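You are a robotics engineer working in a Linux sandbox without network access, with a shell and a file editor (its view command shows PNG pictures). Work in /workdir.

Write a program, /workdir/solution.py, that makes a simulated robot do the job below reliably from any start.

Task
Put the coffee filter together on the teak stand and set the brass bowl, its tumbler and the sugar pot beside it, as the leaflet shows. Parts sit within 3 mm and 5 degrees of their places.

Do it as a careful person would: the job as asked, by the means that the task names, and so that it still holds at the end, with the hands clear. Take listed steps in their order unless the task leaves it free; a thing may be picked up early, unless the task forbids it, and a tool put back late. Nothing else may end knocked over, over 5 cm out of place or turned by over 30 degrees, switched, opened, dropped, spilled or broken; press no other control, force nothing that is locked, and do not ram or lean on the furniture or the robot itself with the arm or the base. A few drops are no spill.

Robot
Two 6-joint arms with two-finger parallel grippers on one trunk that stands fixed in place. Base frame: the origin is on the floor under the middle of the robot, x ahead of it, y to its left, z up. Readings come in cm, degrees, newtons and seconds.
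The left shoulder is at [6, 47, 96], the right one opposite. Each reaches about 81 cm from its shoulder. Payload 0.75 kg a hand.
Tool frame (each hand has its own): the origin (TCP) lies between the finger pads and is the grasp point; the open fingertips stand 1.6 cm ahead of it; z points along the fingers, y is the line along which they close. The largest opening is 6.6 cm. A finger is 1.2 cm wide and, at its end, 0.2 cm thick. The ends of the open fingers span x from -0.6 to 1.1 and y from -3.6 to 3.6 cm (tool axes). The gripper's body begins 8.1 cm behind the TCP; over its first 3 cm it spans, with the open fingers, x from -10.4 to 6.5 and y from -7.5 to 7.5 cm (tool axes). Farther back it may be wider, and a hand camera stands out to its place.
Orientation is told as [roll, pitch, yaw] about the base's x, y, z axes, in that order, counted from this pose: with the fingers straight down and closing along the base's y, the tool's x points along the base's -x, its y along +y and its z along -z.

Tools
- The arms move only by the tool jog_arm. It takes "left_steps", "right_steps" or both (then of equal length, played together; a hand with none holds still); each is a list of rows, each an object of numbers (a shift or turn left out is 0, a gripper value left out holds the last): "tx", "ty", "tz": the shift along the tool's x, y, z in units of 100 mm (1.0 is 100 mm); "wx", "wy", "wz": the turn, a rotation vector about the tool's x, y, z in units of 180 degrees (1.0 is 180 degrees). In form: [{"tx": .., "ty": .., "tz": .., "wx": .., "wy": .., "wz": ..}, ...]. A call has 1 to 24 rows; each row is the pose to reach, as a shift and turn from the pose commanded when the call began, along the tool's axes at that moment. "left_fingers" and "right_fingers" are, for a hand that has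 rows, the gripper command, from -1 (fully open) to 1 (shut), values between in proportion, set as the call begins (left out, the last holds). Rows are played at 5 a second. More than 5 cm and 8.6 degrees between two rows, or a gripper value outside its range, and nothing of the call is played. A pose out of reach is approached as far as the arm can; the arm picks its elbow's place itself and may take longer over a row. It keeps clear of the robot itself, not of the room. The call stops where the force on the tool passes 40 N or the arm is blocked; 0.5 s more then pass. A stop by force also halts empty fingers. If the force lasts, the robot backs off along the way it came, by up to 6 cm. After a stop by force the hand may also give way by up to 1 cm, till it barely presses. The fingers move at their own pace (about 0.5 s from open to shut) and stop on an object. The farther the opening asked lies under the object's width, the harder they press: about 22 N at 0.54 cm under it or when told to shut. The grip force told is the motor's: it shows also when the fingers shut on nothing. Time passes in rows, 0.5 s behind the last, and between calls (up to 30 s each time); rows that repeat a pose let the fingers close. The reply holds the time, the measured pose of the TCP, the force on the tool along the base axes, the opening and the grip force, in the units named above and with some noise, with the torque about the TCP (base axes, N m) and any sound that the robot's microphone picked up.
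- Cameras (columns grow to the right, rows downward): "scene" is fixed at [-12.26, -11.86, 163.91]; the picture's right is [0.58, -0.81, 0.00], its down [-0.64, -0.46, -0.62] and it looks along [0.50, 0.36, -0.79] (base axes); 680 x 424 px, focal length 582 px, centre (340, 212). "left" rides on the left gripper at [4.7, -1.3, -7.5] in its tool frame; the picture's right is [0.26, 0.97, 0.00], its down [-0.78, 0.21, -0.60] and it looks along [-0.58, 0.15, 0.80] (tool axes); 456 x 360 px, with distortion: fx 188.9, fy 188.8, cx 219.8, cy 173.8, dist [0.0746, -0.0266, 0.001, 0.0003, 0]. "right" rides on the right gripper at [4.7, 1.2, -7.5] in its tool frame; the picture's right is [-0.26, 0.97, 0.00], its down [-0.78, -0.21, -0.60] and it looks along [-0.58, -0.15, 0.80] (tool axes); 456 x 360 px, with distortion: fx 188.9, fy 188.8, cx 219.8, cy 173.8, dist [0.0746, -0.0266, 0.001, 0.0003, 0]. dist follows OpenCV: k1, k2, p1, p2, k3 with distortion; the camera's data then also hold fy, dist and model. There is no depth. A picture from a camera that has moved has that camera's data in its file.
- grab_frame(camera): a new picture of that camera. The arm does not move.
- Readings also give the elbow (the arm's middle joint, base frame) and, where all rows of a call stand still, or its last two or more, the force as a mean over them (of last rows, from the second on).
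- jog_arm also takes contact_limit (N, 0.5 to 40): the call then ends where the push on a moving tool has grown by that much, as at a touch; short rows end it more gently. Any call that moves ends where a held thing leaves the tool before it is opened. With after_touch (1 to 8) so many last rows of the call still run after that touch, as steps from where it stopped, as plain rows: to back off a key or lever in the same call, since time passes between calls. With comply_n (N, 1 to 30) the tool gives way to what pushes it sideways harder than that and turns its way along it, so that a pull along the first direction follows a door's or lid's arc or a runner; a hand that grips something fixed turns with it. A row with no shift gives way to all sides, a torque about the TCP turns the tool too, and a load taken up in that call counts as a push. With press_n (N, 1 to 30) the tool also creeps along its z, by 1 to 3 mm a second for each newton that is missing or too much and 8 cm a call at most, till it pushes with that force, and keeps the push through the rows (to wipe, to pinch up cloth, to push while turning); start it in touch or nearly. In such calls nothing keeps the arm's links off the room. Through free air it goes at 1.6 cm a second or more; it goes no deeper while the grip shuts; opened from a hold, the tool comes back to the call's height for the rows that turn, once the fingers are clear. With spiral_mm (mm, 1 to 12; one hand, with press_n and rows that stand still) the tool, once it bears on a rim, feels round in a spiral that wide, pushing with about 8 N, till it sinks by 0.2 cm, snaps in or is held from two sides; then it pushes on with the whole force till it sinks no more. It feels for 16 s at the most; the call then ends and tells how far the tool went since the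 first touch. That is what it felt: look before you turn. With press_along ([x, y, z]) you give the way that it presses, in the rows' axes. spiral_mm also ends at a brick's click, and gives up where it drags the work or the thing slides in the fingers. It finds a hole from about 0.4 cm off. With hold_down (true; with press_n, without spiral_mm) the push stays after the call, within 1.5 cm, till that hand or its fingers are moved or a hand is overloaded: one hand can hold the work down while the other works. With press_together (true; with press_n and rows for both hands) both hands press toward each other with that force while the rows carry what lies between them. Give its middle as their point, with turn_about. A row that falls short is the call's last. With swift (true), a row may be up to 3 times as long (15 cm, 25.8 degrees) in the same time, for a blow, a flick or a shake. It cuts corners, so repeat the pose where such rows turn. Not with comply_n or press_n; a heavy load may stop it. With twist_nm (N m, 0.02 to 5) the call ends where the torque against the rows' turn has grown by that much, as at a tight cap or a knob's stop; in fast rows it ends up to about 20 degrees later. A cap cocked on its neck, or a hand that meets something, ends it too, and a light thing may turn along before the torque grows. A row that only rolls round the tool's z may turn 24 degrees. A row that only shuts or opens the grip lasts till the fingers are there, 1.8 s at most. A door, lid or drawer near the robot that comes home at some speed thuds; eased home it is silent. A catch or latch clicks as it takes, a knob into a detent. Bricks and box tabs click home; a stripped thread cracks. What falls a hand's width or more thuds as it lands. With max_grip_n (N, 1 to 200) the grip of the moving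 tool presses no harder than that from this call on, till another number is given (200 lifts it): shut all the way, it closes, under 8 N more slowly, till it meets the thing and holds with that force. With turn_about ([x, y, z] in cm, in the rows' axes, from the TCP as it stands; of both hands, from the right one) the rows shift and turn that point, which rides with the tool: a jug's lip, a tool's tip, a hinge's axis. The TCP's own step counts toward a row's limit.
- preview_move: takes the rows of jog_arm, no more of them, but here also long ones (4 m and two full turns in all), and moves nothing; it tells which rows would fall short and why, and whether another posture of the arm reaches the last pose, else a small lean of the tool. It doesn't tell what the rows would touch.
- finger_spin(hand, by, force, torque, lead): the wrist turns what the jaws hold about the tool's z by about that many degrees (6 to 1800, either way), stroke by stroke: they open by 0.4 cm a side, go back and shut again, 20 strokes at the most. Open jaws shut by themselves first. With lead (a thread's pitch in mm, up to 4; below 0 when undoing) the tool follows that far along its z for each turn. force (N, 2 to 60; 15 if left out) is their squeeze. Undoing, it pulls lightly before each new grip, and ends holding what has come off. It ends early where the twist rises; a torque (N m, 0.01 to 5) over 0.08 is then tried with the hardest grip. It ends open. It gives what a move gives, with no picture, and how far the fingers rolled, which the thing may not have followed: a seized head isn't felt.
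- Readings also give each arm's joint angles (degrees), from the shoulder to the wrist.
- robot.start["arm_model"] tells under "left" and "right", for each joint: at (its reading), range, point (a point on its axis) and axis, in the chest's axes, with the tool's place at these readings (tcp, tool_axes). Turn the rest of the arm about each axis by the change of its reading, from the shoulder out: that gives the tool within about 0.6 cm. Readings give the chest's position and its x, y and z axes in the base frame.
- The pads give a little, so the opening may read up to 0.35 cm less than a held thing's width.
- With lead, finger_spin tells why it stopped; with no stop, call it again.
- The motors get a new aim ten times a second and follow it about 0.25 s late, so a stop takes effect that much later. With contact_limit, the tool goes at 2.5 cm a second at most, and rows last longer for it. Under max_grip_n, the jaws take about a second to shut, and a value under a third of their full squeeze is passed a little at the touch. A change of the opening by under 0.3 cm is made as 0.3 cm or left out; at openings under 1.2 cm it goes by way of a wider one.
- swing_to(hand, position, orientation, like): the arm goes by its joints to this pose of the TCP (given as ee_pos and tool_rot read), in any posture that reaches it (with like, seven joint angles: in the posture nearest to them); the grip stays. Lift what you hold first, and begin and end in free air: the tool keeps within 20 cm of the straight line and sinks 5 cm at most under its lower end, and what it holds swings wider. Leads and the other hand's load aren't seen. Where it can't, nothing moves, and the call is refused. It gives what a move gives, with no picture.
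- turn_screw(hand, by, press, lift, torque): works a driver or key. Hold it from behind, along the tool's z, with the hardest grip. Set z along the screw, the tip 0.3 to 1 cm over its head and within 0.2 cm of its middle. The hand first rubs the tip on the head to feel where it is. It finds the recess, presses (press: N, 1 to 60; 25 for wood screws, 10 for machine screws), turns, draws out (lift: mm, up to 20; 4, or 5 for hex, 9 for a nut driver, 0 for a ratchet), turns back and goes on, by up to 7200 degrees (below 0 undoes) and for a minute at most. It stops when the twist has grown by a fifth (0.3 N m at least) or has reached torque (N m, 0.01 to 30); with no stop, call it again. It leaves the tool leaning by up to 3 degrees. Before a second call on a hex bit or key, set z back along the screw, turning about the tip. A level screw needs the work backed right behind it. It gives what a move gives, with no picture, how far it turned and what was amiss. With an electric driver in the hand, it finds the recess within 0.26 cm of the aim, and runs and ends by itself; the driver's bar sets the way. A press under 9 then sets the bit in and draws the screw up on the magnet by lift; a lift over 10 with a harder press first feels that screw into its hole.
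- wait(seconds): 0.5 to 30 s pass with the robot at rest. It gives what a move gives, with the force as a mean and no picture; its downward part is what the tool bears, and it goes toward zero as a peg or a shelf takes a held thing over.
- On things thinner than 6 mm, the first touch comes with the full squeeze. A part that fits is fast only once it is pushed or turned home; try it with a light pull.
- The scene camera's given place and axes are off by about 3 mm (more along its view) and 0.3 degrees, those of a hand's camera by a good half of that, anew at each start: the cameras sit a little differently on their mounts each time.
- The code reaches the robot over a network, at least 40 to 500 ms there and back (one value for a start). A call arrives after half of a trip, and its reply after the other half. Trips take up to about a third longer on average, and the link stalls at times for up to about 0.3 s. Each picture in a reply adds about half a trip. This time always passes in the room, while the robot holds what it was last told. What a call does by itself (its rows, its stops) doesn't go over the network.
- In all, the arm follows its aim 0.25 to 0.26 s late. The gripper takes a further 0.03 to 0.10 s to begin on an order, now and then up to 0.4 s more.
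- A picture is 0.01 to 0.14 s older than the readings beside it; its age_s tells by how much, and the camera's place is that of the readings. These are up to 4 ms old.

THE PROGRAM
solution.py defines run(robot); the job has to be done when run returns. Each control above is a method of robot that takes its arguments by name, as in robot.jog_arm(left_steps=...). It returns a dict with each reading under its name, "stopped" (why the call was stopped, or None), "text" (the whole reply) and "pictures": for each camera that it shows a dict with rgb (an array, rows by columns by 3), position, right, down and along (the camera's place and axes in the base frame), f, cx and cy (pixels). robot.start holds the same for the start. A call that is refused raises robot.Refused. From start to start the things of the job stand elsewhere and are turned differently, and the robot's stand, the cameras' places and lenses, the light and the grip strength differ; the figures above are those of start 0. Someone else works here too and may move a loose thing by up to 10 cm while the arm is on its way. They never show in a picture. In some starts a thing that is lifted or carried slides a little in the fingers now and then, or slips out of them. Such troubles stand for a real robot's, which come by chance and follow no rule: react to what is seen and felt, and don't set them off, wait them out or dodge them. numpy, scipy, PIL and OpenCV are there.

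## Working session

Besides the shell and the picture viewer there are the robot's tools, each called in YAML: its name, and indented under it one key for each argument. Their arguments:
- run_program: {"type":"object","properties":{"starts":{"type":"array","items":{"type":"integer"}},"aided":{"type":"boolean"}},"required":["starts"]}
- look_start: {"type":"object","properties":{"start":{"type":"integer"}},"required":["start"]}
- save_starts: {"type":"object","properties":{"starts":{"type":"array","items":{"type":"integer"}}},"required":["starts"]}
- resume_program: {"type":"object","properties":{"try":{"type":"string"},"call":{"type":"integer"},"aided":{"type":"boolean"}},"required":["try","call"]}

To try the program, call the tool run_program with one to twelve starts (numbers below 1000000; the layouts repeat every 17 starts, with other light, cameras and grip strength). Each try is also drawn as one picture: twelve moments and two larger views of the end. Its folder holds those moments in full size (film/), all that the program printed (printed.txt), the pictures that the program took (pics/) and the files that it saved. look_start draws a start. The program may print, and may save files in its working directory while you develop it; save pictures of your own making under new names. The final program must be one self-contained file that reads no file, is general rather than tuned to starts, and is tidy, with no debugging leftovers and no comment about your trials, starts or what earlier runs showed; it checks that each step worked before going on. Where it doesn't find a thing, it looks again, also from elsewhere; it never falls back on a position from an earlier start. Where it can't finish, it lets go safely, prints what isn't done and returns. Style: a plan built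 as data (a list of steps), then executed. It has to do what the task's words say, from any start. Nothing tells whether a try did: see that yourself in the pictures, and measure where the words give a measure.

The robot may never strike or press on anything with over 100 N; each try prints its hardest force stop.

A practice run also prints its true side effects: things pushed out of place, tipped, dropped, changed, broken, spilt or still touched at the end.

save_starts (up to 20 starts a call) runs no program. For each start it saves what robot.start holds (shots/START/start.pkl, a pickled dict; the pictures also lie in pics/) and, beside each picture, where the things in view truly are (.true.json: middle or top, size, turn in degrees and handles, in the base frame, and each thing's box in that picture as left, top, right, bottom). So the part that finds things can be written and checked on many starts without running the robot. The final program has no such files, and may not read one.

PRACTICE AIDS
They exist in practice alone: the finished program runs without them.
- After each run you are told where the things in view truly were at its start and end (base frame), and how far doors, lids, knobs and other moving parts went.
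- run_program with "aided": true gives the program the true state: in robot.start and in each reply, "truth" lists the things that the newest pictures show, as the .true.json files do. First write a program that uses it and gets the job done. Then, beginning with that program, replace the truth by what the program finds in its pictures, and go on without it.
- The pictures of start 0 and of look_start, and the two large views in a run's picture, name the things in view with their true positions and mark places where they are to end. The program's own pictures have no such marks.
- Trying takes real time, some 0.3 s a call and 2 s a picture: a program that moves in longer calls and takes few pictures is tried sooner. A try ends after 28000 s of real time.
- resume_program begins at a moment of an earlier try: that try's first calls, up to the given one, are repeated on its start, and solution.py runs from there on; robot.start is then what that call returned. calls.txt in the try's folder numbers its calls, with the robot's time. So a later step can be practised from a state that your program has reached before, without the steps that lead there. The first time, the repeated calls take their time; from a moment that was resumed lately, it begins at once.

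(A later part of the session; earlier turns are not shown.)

View /tmp/m0.png

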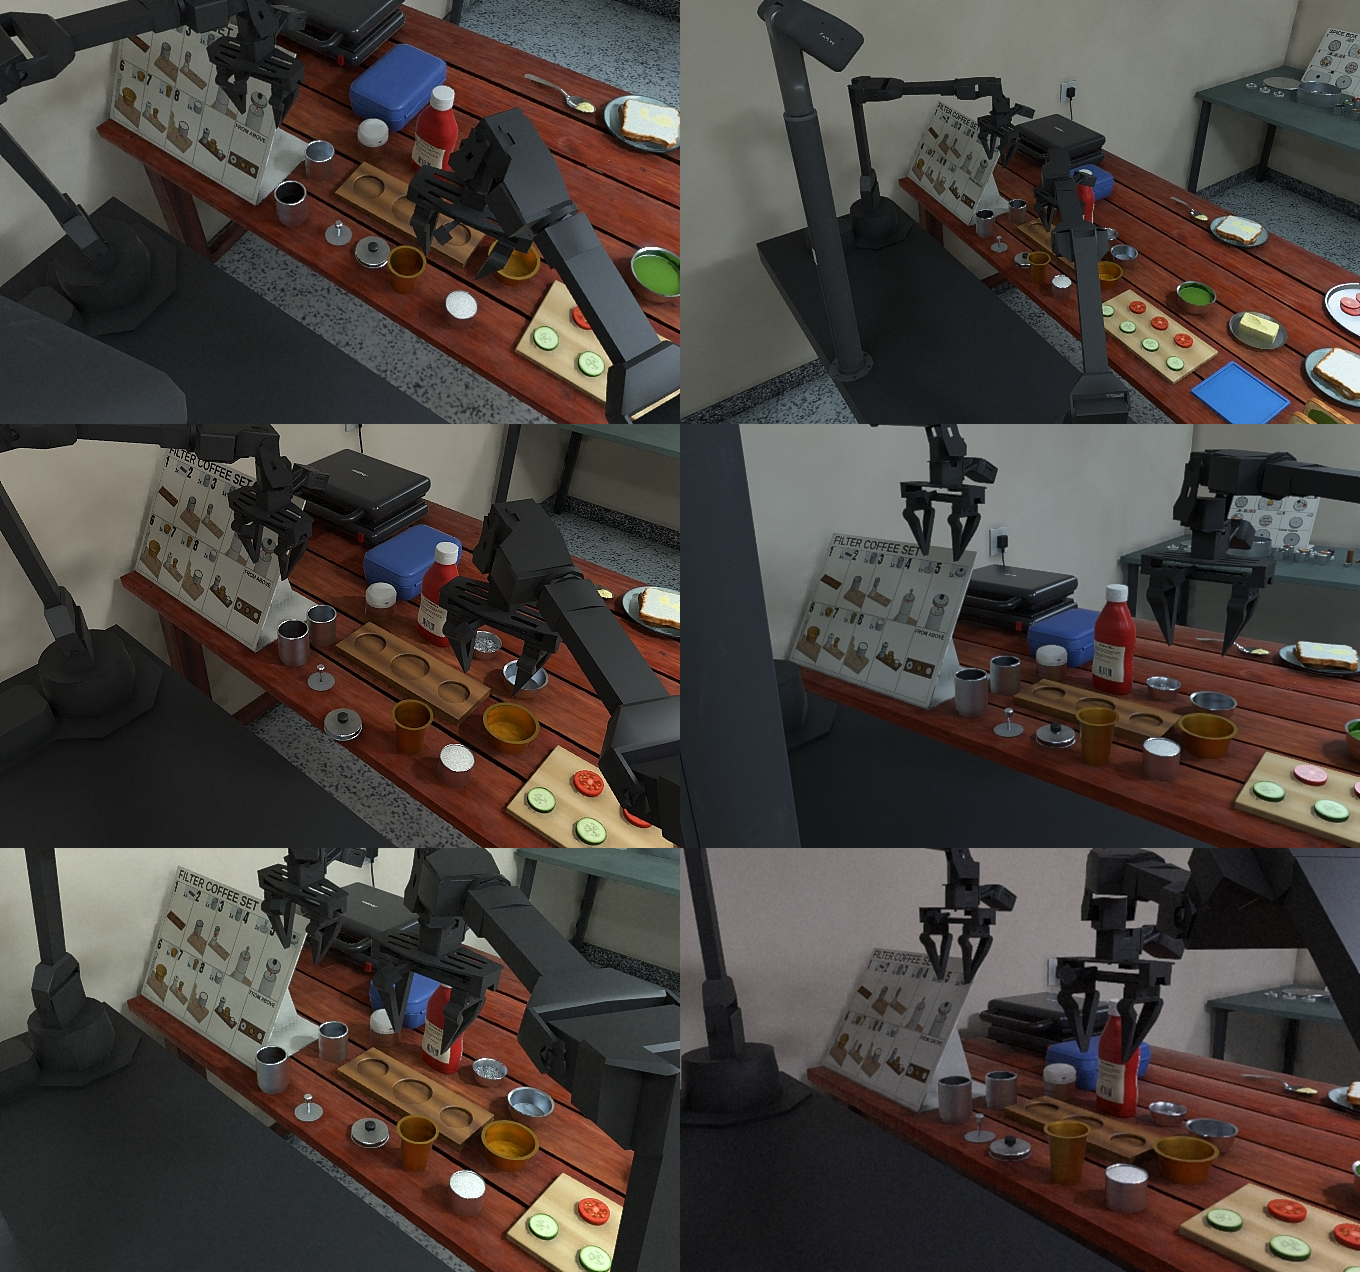

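View /tmp/m1.png

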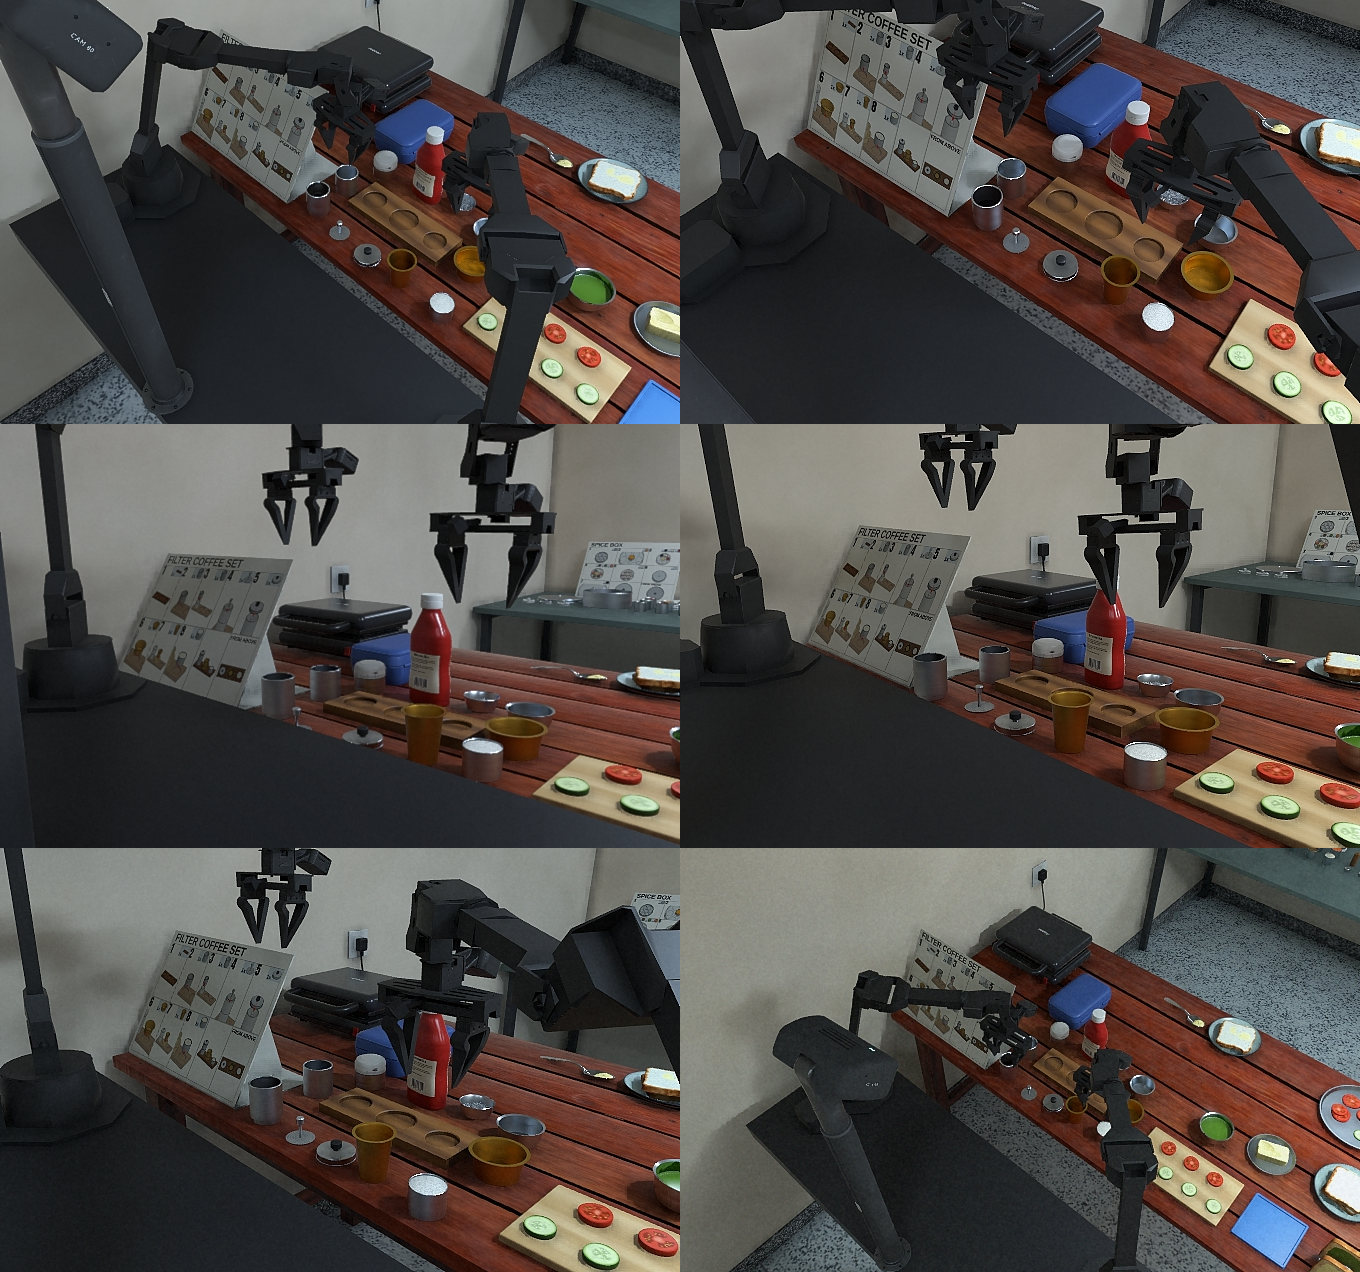

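```bash
cd /workdir; cat > solution.py <<'E'
import numpy as np, time
def run(robot):
    print(dir(robot))
    def show(r):
        print(r['text']); print(list(r.keys()), list(r.get('pictures',{}).keys())); print('---')
    r=robot.swing_to(hand='left', position=[27,45,103], orientation=[0,-30,0]); show(r)
    r=robot.grab_frame(camera='left'); show(r)
    for p,o in [([32,50,97],[0,-35,0]),([32,60,97],[0,-35,10]),([32,72,97],[0,-35,15]),([29,76,88],[0,-30,15]),([29,64,88],[0,-30,10]),([29,52,88],[0,-30,0]),([29,46,88],[0,-30,0])]:
        try:
            r=robot.swing_to(hand='left', position=p, orientation=o); show(r)
            r=robot.grab_frame(camera='left')
        except robot.Refused as e:
            print('refused',e)
    r=robot.jog_arm(left_steps=[dict(tz=-0.2),dict(tz=-0.4)]); show(r)
    r=robot.wait(seconds=0.5); show(r)
    r=robot.preview_move(left_steps=[dict(tz=-0.2),dict(tz=-0.4)]); show(r)
E
```

```text
(no output)
```

run_program:
  starts: [0]
  aided: true

```text
start 0: the program ran to its end; ended at 20 s after 19 calls; force stops 0; side effects: none; picture: runs/003_start0/film.png
truly, at the start (base frame, cm): empty lower pot middle [49.4, 37.9, 79.0], turned -92.0 degrees; upper coffee pot middle [37.2, 35.2, 79.6], turned -159.0 degrees; coffee plunger middle [38.7, 25.5, 78.0], turned -96.0 degrees; filter lid middle [39.0, 18.1, 77.3], turned -90.0 degrees; brass bowl middle [50.3, -3.6, 78.0], turned -90.0 degrees; brass tumbler middle [36.7, 10.1, 79.7], turned -91.0 degrees; sugar pot middle [36.8, -0.6, 78.1], turned 114.0 degrees; leaflet middle [44.4, 63.5, 89.3], turned -90.0 degrees; cucumber round middle [40.8, -14.3, 77.5], turned 52.0 degrees; tomato ketchup bottle flip lid middle [62.5, 20.0, 96.0],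 turned to -0.0 degrees (shut 0.0, open 150.0); dial middle [61.0, 33.0, 80.8], turned to 0.0 degrees (shut 0.0, open 355.0); kitchen timer middle [61.0, 33.0, 77.7], turned 90.0 degrees; teak coffee stand middle [50.5, 17.3, 76.9], turned -90.0 degrees; cucumber round middle [40.8, -21.8, 77.5], turned 115.0 degrees; tomato ketchup bottle middle [62.5, 20.0, 85.8], turned 82.0 degrees; tomato round middle [48.2, -18.0, 77.6], turned 134.0 degrees
truly, at the end (base frame, cm): empty lower pot middle [49.4, 37.9, 79.0], turned -92.0 degrees; upper coffee pot middle [37.2, 35.2, 79.6], turned -159.0 degrees; coffee plunger middle [38.7, 25.5, 78.0], turned -96.0 degrees; filter lid middle [39.0, 18.1, 77.3], turned -90.0 degrees; brass bowl middle [50.3, -3.6, 78.0], turned -90.0 degrees; brass tumbler middle [36.7, 10.1, 79.7], turned -91.0 degrees; sugar pot middle [36.8, -0.6, 78.1], turned 114.0 degrees; leaflet middle [44.4, 63.5, 89.3], turned -90.0 degrees; cucumber round middle [40.8, -14.3, 77.5], turned 52.0 degrees; cucumber round middle [40.8, -21.8, 77.5], turned 115.0 degrees; tomato round middle [48.2, -18.0, 77.6], turned 134.0 degrees; dial middle [61.0, 33.0, 80.8], turned to 0.0 degrees (shut 0.0, open 355.0); teak coffee stand middle [50.5, 17.3, 76.9], turned -90.0 degrees; kitchen timer middle [61.0, 33.0, 77.7], turned 90.0 degrees; tomato ketchup bottle flip lid middle [62.5, 20.0, 96.0], turned to -0.0 degrees (shut 0.0, open 150.0); pale wooden board middle [44.5, -25.5, 76.6], turned -90.0 degrees
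truly, parts that move: tomato ketchup bottle flip lid turns from 0 (shut) to 150 (open) degrees: -0 at the start, -0 to -0 on the way, -0 at the end; dial turns from 0 (shut) to 355 (open) degrees: 0 at the start, 0 to 0 on the way, 0 at the end
, 'chest axes', 'truth', 'pictures'] []
---
clock: 17.9
left_ee_pos: [26.46, 46.04, 90.65]
left_tool_rot: [0.2, -28.8, 0.0]
left_contact_force: [-0.6, 2.5, -5.7]
left_wrist_torque: [0.02, -0.07, -0.03]
left_opening: 6.6
left_grip_force: 0.1
left_joint angles: [5.4, -41.7, 0.0, 160.0, -5.1, 33.2, 8.9]
left_elbow: [-9.49, 48.49, 122.31]
right_ee_pos: [28.8, 0.8, 103.47]
right_tool_rot: [-0.8, 0.4, 0.4]
right_contact_force: [2.1, 5.0, 1.6]
right_wrist_torque: [-0.04, -0.05, -0.07]
right_opening: 6.6
right_grip_force: 0.0
right_joint angles: [64.5, 43.2, 0.0, 28.0, 0.1, 109.7, 64.0]
right_elbow: [16.69, -24.51, 113.81]
left joints allow a turn about the tool's z of: [180.0, -160.0]
chest position: [-0.01, 0.01, 96.02]
chest axes: [[1.0, 0.0, 0.0], [0.0, 1.0, 0.0], [0.0, 0.0, 1.0]]
['stopped', 'text', 'clock', 'left_ee_pos', 'left_tool_rot', 'left_contact_force', 'left_wrist_torque', 'left_opening', 'left_grip_force', 'left_joint angles', 'left_elbow', 'right_ee_pos', 'right_tool_rot', 'right_contact_force', 'right_wrist_torque', 'right_opening', 'right_grip_force', 'right_joint angles', 'right_elbow', "left joints allow a turn about the tool's z of", 'chest position', 'chest axes', 'truth', 'pictures'] []
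---
clock: 19.3
left_ee_pos: [26.47, 46.0, 90.71]
left_tool_rot: [0.2, -28.8, -0.1]
left_contact_force: [-0.6, 3.3, -4.9]
left_mean force: [0.14, 2.75, -5.83]
left_wrist_torque: [-0.02, -0.12, -0.06]
left_opening: 6.6
left_grip_force: 0.0
left_joint angles: [5.5, -41.9, 0.0, 159.9, -5.1, 33.4, 8.9]
left_elbow: [-9.49, 48.49, 122.31]
right_ee_pos: [28.8, 0.8, 103.47]
right_tool_rot: [-0.8, 0.5, 0.4]
right_contact_force: [1.7, 4.9, 1.1]
right_mean force: [1.98, 4.62, 1.63]
right_wrist_torque: [-0.08, -0.01, -0.05]
right_opening: 6.6
right_grip_force: 0.1
right_joint angles: [64.5, 43.2, 0.0, 28.0, 0.1, 109.7, 64.0]
right_elbow: [16.72, -24.6, 113.79]
chest position: [-0.01, 0.01, 96.02]
chest axes: [[1.0, 0.0, 0.0], [0.0, 1.0, 0.0], [0.0, 0.0, 1.0]]
['stopped', 'text', 'clock', 'left_ee_pos', 'left_tool_rot', 'left_contact_force', 'left_mean force', 'left_wrist_torque', 'left_opening', 'left_grip_force', 'left_joint angles', 'left_elbow', 'right_ee_pos', 'right_tool_rot', 'right_contact_force', 'right_mean force', 'right_wrist_torque', 'right_opening', 'right_grip_force', 'right_joint angles', 'right_elbow', 'chest position', 'chest axes', 'truth', 'pictures'] []
---
every row is in reach
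['stopped', 'text', 'every row is in reach', 'truth', 'pictures'] []
---
```

```bash
cd /workdir; ls -R runs/003_start0; head -c 5000 runs/003_start0/printed.txt; cat runs/003_start0/calls.txt
```

```text
runs/003_start0:
calls.txt
film
film.png
pics
printed.txt
solution.py

runs/003_start0/film:
00_0s.png
01_0s.png
02_6s.png
03_6s.png
04_6s.png
05_12s.png
06_12s.png
07_18s.png
08_18s.png
09_18s.png
10_20s.png
11_20s.png

runs/003_start0/pics:
000_left.json
000_left.png
000_right.json
000_right.png
000_scene.json
000_scene.png
002_left.json
002_left.png
004_left.json
004_left.png
007_left.json
007_left.png
009_left.json
009_left.png
011_left.json
011_left.png
014_left.json
014_left.png
016_left.json
016_left.png
018_left.json
018_left.png
['Refused', '__class__', '__copy__', '__deepcopy__', '__delattr__', '__dict__', '__dir__', '__doc__', '__eq__', '__firstlineno__', '__format__', '__ge__', '__getattr__', '__getattribute__', '__getstate__', '__gt__', '__hash__', '__init__', '__init_subclass__', '__le__', '__lt__', '__module__', '__ne__', '__new__', '__reduce__', '__reduce_ex__', '__repr__', '__setattr__', '__sizeof__', '__static_attributes__', '__str__', '__subclasshook__', '__weakref__', '_answer', '_n', 'start']
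clock: 1.7
left_ee_pos: [26.9, 44.85, 102.75]
left_tool_rot: [-0.2, -28.9, -0.1]
left_contact_force: [4.1, -2.4, 4.4]
left_wrist_torque: [-0.05, 0.17, 0.12]
left_opening: 6.6
left_grip_force: 0.0
left_joint angles: [10.5, -48.6, 0.0, 138.7, -5.5, 61.5, 11.7]
left_elbow: [-12.21, 50.39, 120.31]
right_ee_pos: [28.81, 0.85, 103.48]
right_tool_rot: [-0.7, 0.4, 0.4]
right_contact_force: [4.8, 10.9, 4.8]
right_wrist_torque: [-0.11, -0.02, -0.03]
right_opening: 6.6
right_grip_force: 0.0
right_joint angles: [64.5, 43.3, 0.0, 27.8, 0.1, 109.7, 64.0]
right_elbow: [16.7, -24.51, 113.68]
chest position: [-0.01, 0.01, 96.02]
chest axes: [[1.0, 0.0, 0.0], [0.0, 1.0, 0.0], [0.0, 0.0, 1.0]]
['stopped', 'text', 'clock', 'left_ee_pos', 'left_tool_rot', 'left_contact_force', 'left_wrist_torque', 'left_opening', 'left_grip_force', 'left_joint angles', 'left_elbow', 'right_ee_pos', 'right_tool_rot', 'right_contact_force', 'right_wrist_torque', 'right_opening', 'right_grip_force', 'right_joint angles', 'right_elbow', 'chest position', 'chest axes', 'truth', 'pictures'] []
---
taken
['stopped', 'text', 'taken', 'truth', 'pictures'] ['left']
---
clock: 3.9
left_ee_pos: [31.82, 49.86, 96.88]
left_tool_rot: [0.1, -34.6, -0.1]
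left_contact_force: [0.2, -1.9, 4.8]
left_wrist_torque: [-0.04, 0.17, 0.0]
left_opening: 6.6
left_grip_force: 0.0
left_joint angles: [-11.2, -37.3, 0.0, 147.1, 10.6, 36.7, -17.9]
left_elbow: [-7.21, 44.38, 123.49]
right_ee_pos: [28.81, 0.84, 103.47]
right_tool_rot: [-0.8, 0.4, 0.4]
right_contact_force: [4.1, 10.0, 3.9]
right_wrist_torque: [-0.11, 0.01, 0.0]
right_opening: 6.6
right_grip_force: 0.1
right_joint angles: [64.5, 43.3, 0.0, 27.8, 0.1, 109.7, 64.0]
right_elbow: [16.7, -24.51, 113.68]
chest position: [-0.01, 0.01, 96.02]
chest axes: [[1.0, 0.0, 0.0], [0.0, 1.0, 0.0], [0.0, 0.0, 1.0]]
['stopped', 'text', 'clock', 'left_ee_pos', 'left_tool_rot', 'left_contact_force', 'left_wrist_torque', 'left_opening', 'left_grip_force', 'left_joint angles', 'left_elbow', 'right_ee_pos', 'right_tool_rot', 'right_contact_force', 'right_wrist_torque', 'right_opening', 'right_grip_force', 'right_joint angles', 'right_elbow', 'chest position', 'chest axes', 'truth', 'pictures'] []
---
clock: 6.0
left_ee_pos: [31.57, 59.56, 96.23]
left_tool_rot: [-0.5, -34.0, 9.7]
left_contact_force: [-3.6, -5.3, -2.2]
left_wrist_torque: [0.08, 0.0, 0.1]
left_opening: 6.6
left_grip_force: 0.1
left_joint angles: [-36.7, -28.7, 0.0, 143.1, 25.3, 37.6, -43.5]
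left_elbow: [-1.4, 41.5, 125.19]
right_ee_pos: [28.81, 0.83, 103.47]
right_tool_rot: [-0.8, 0.4, 0.4]
right_contact_force: [4.3, 8.4, 3.6]
right_wrist_torque: [-0.08, -0.05, -0.04]
right_opening: 6.6
right_grip_force: 0.0
right_joint angles: [64.5, 43.3, 0.0, 27.9, 0.1, 109.7, 64.0]
right_elbow: [16.69, -24.51, 113.81]
chest position: [-0.01, 0.01, 96.02]
chest axes: [[1.0, 0.0, 0.0], [0.0, 1.0, 0.0], [0.0, 0.0, 1.0]]
['stopped', 'text', 'clock', 'left_ee_pos', 'left_tool_rot', 'left_contact_force', 'left_wrist_torque', 'left_opening', 'left_grip_force', 'left_joint angles', 'left_elbow', 'right_ee_pos', 'right_tool_rot', 'right_contact_force', 'right_wrist_torque', 'right_opening', 'right_grip_force', 'right_joint angles', 'right_elbow', 'chest position', 'chest axes', 'truth', 'pictures'] []
---
clock: 7.8
left_ee_pos: [31.64, 71.45, 96.19]
left_tool_rot: [-0.7, -33.9, 15.0]
left_contact_force: [-3.1, -7.2, -1.5]
left_wrist_torque: [0.05, 0.04, 0.08]
left_opening: 6.6
left_grip_force: 0.0
left_joint angles: [-55.8, -11.7, 0.0, 129.1, 34.4, 41.5, -63.0]
left_elbow: [5.9, 46.8, 126.61]
right_ee_pos: [28.81, 0.82, 103.47]
right_tool_rot: [-0.8, 0.4, 0.4]
right_contact_force: [2.4, 7.1, 3.1]
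right_wrist_torque: [-0.08, -0.05, 0.0]
right_opening: 6.6
right_grip_force: 0.0
right_joint angles: [64.5, 43.3, 0.0, 27.9, 0.1, 109.7, 64.0]
right_elbow: [16.69, -24.51, 113.81]
chest position: [-0.01, 0.01, 96.02]
chest axes: [[1.0, 0.0, 0.0], [0.0, 1.0, 0.0], [0.0, 0.0, 1.0]]
['stopped', 'text', 'clock', 'left_ee_pos', 'left_tool_rot', 'left_contact_force', 'left_wrist_torque', 'left_opening', 'left_grip_force', 'left_joint angles', 'left_elbow', 'right_ee_pos', 'right_tool_rot', 'right_contact_force', 'right_wrist_torque', 'right_opening', 'right_grip_force', 'right_joint angles', 'right_elbow', 'chest position', 'chest axes', 'truth', 'pictures'] []
---
clock: 9.7
left_ee_pos: [29.05, 75.79, 87.87]
left_tool_rot: [-0.2, -29.5, 14.9]
left_contact_force: [1.2, 0.0, 4.1]
left_wrist_torque: [-0.11, 0.01, -0.02]
left_opening: 61 1.7 s swing_to
2 2.1 s grab_frame
3 3.9 s swing_to
4 4.3 s grab_frame
5 6.0 s swing_to
6 6.3 s grab_frame
7 7.8 s swing_to
8 8.2 s grab_frame
9 9.7 s swing_to
10 10.1 s grab_frame
11 11.6 s swing_to
12 12.0 s grab_frame
13 13.8 s swing_to
14 14.1 s grab_frame
15 16.1 s swing_to
16 16.5 s grab_frame
17 17.9 s jog_arm
18 19.3 s wait
19 19.7 s preview_move
```

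View /workdir/runs/003_start0/film.png

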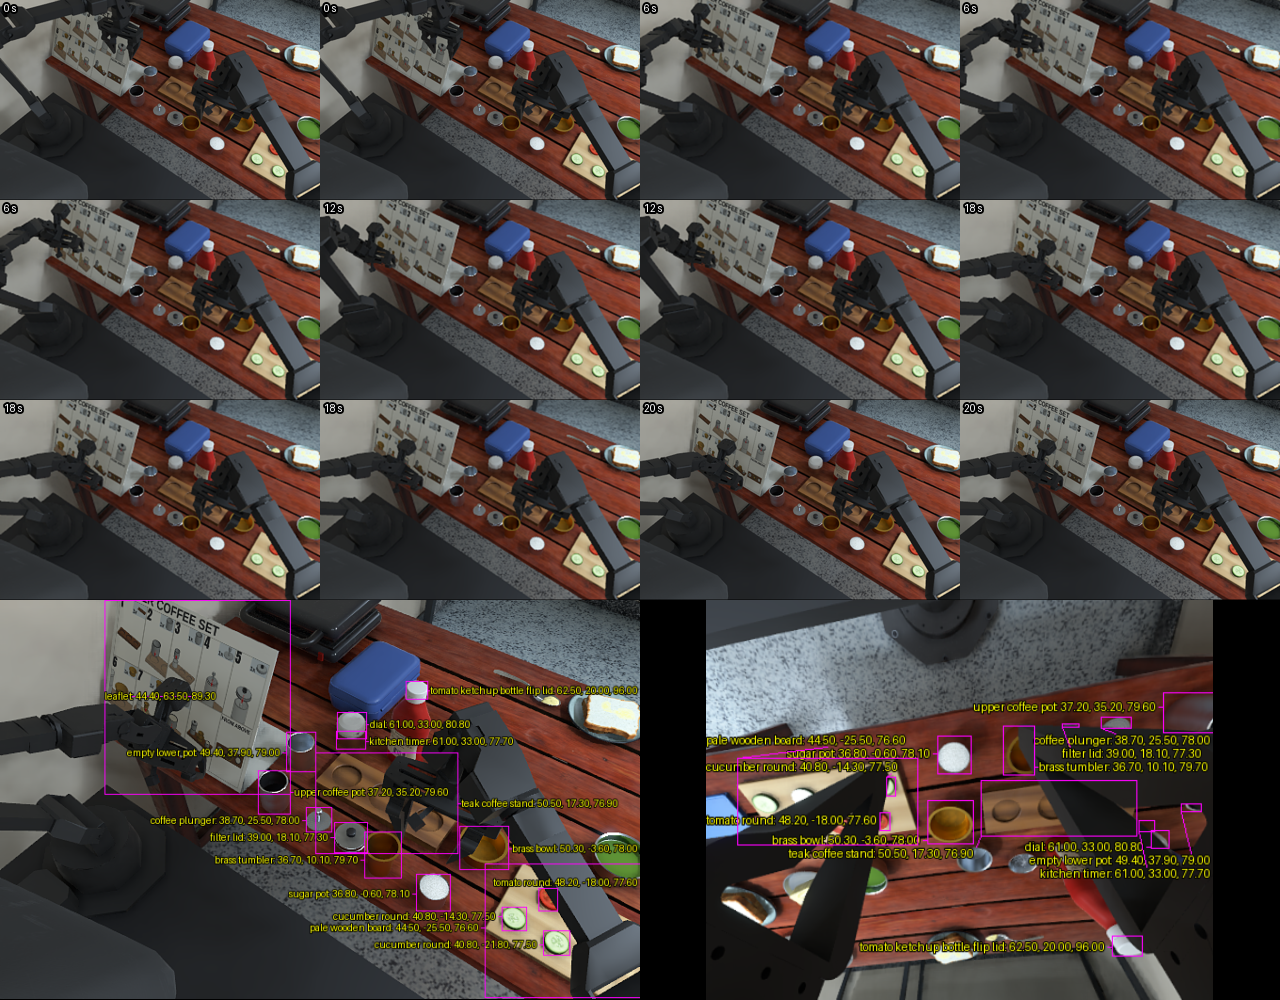

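```bash
cd /workdir; python3 -c "
from PIL import Image
import glob
f=['004','007','009','011','014','016']
for k in range(2):
    W=Image.new('RGB',(912*2,720*2))
    for j,n in enumerate((['004','007','009','002'],['011','014','016','018'])[k]):
        im=Image.open(f'runs/003_start0/pics/{n}_left.png').rotate(180).resize((912,720),Image.LANCZOS)
        W.paste(im,(912*(j%2),720*(j//2)))
    W.save(f'/tmp/l{k}.png')
"
```

```text
(no output)
```

View /tmp/l0.png

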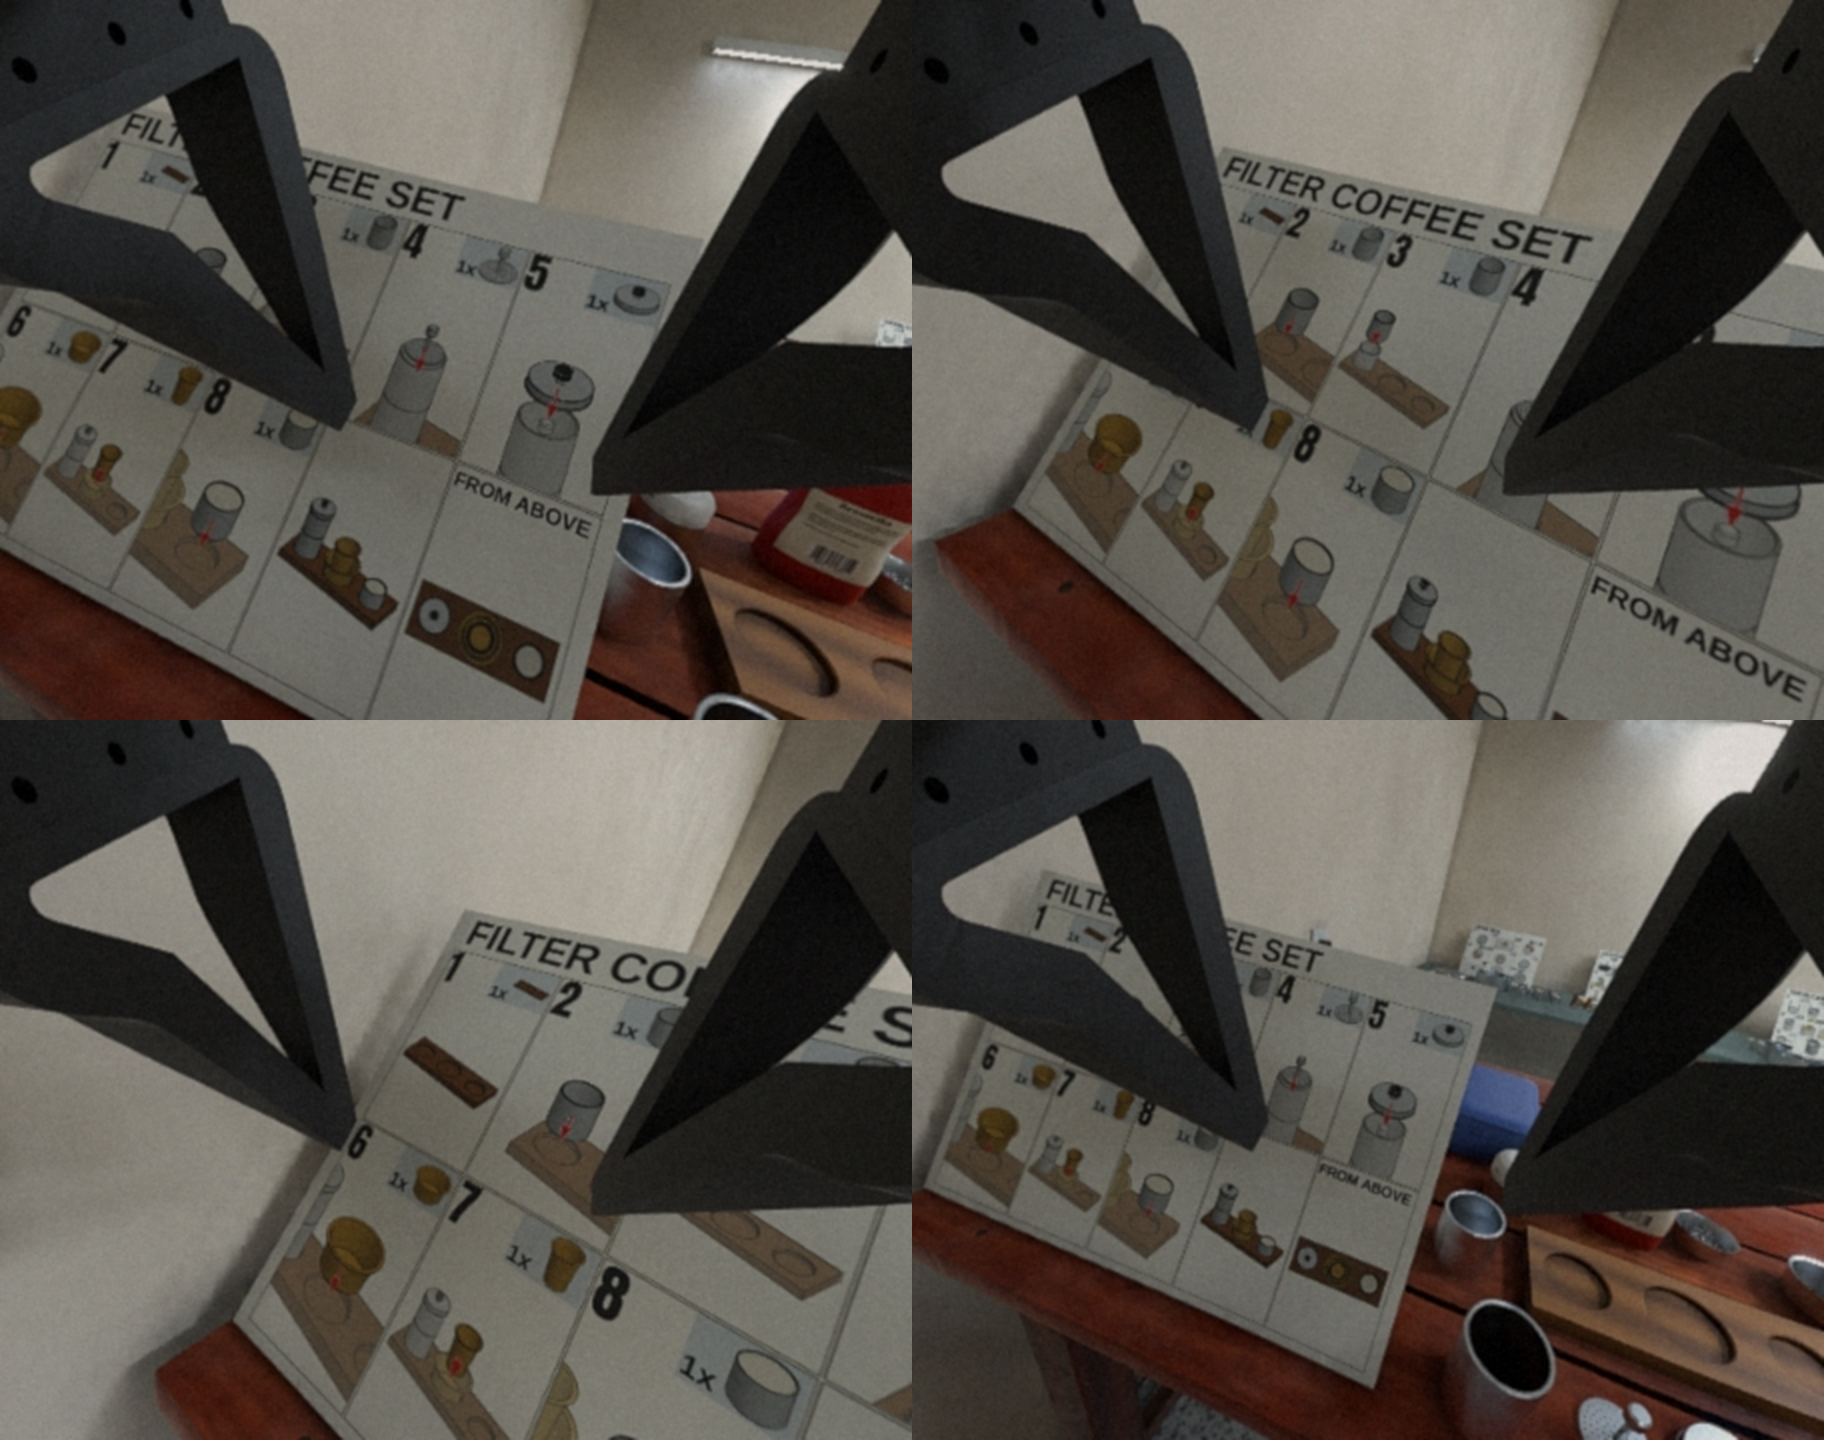

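View /tmp/l1.png

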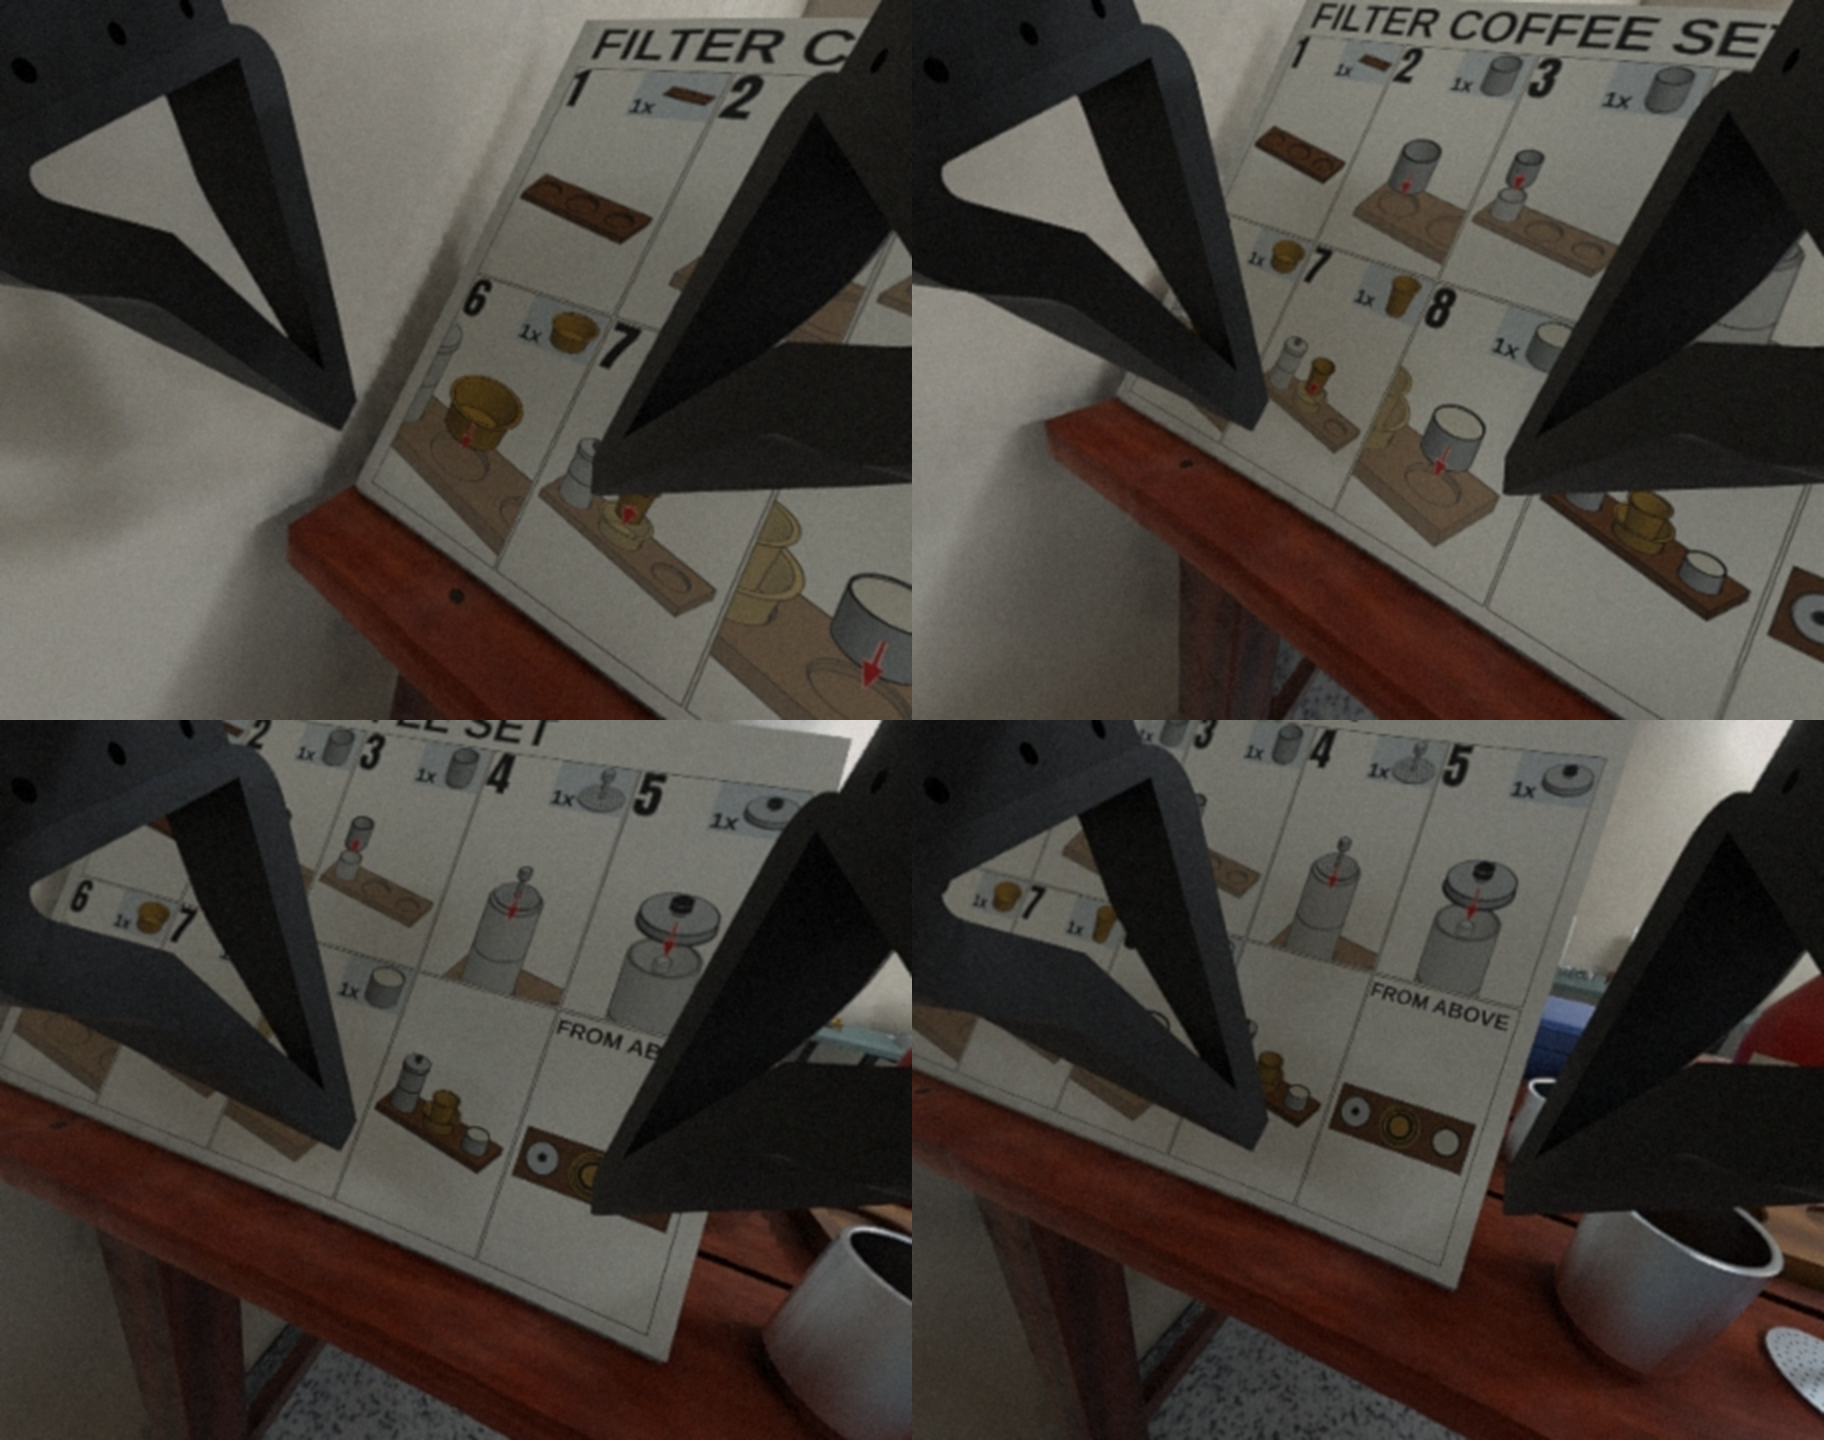

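```bash
cd /workdir; python3 -c "
from PIL import Image
import numpy as np
def c(i,box,s=4):
    im=Image.open(f'shots/{i}/pics/000_scene.png').convert('RGB').crop(box)
    a=(np.asarray(im)/255.)**0.55*255
    return Image.fromarray(a.astype('uint8')).resize((im.width*s,im.height*s),Image.BICUBIC)
W=Image.new('RGB',(1800,1400))
W.paste(c(8,(240,0,590,190)),(0,0))
W.paste(c(3,(200,0,650,160)),(0,760))
W.paste(c(10,(410,20,510,250)),(1400,0))
W.save('/tmp/g.png')
"
```

```text
(no output)
```

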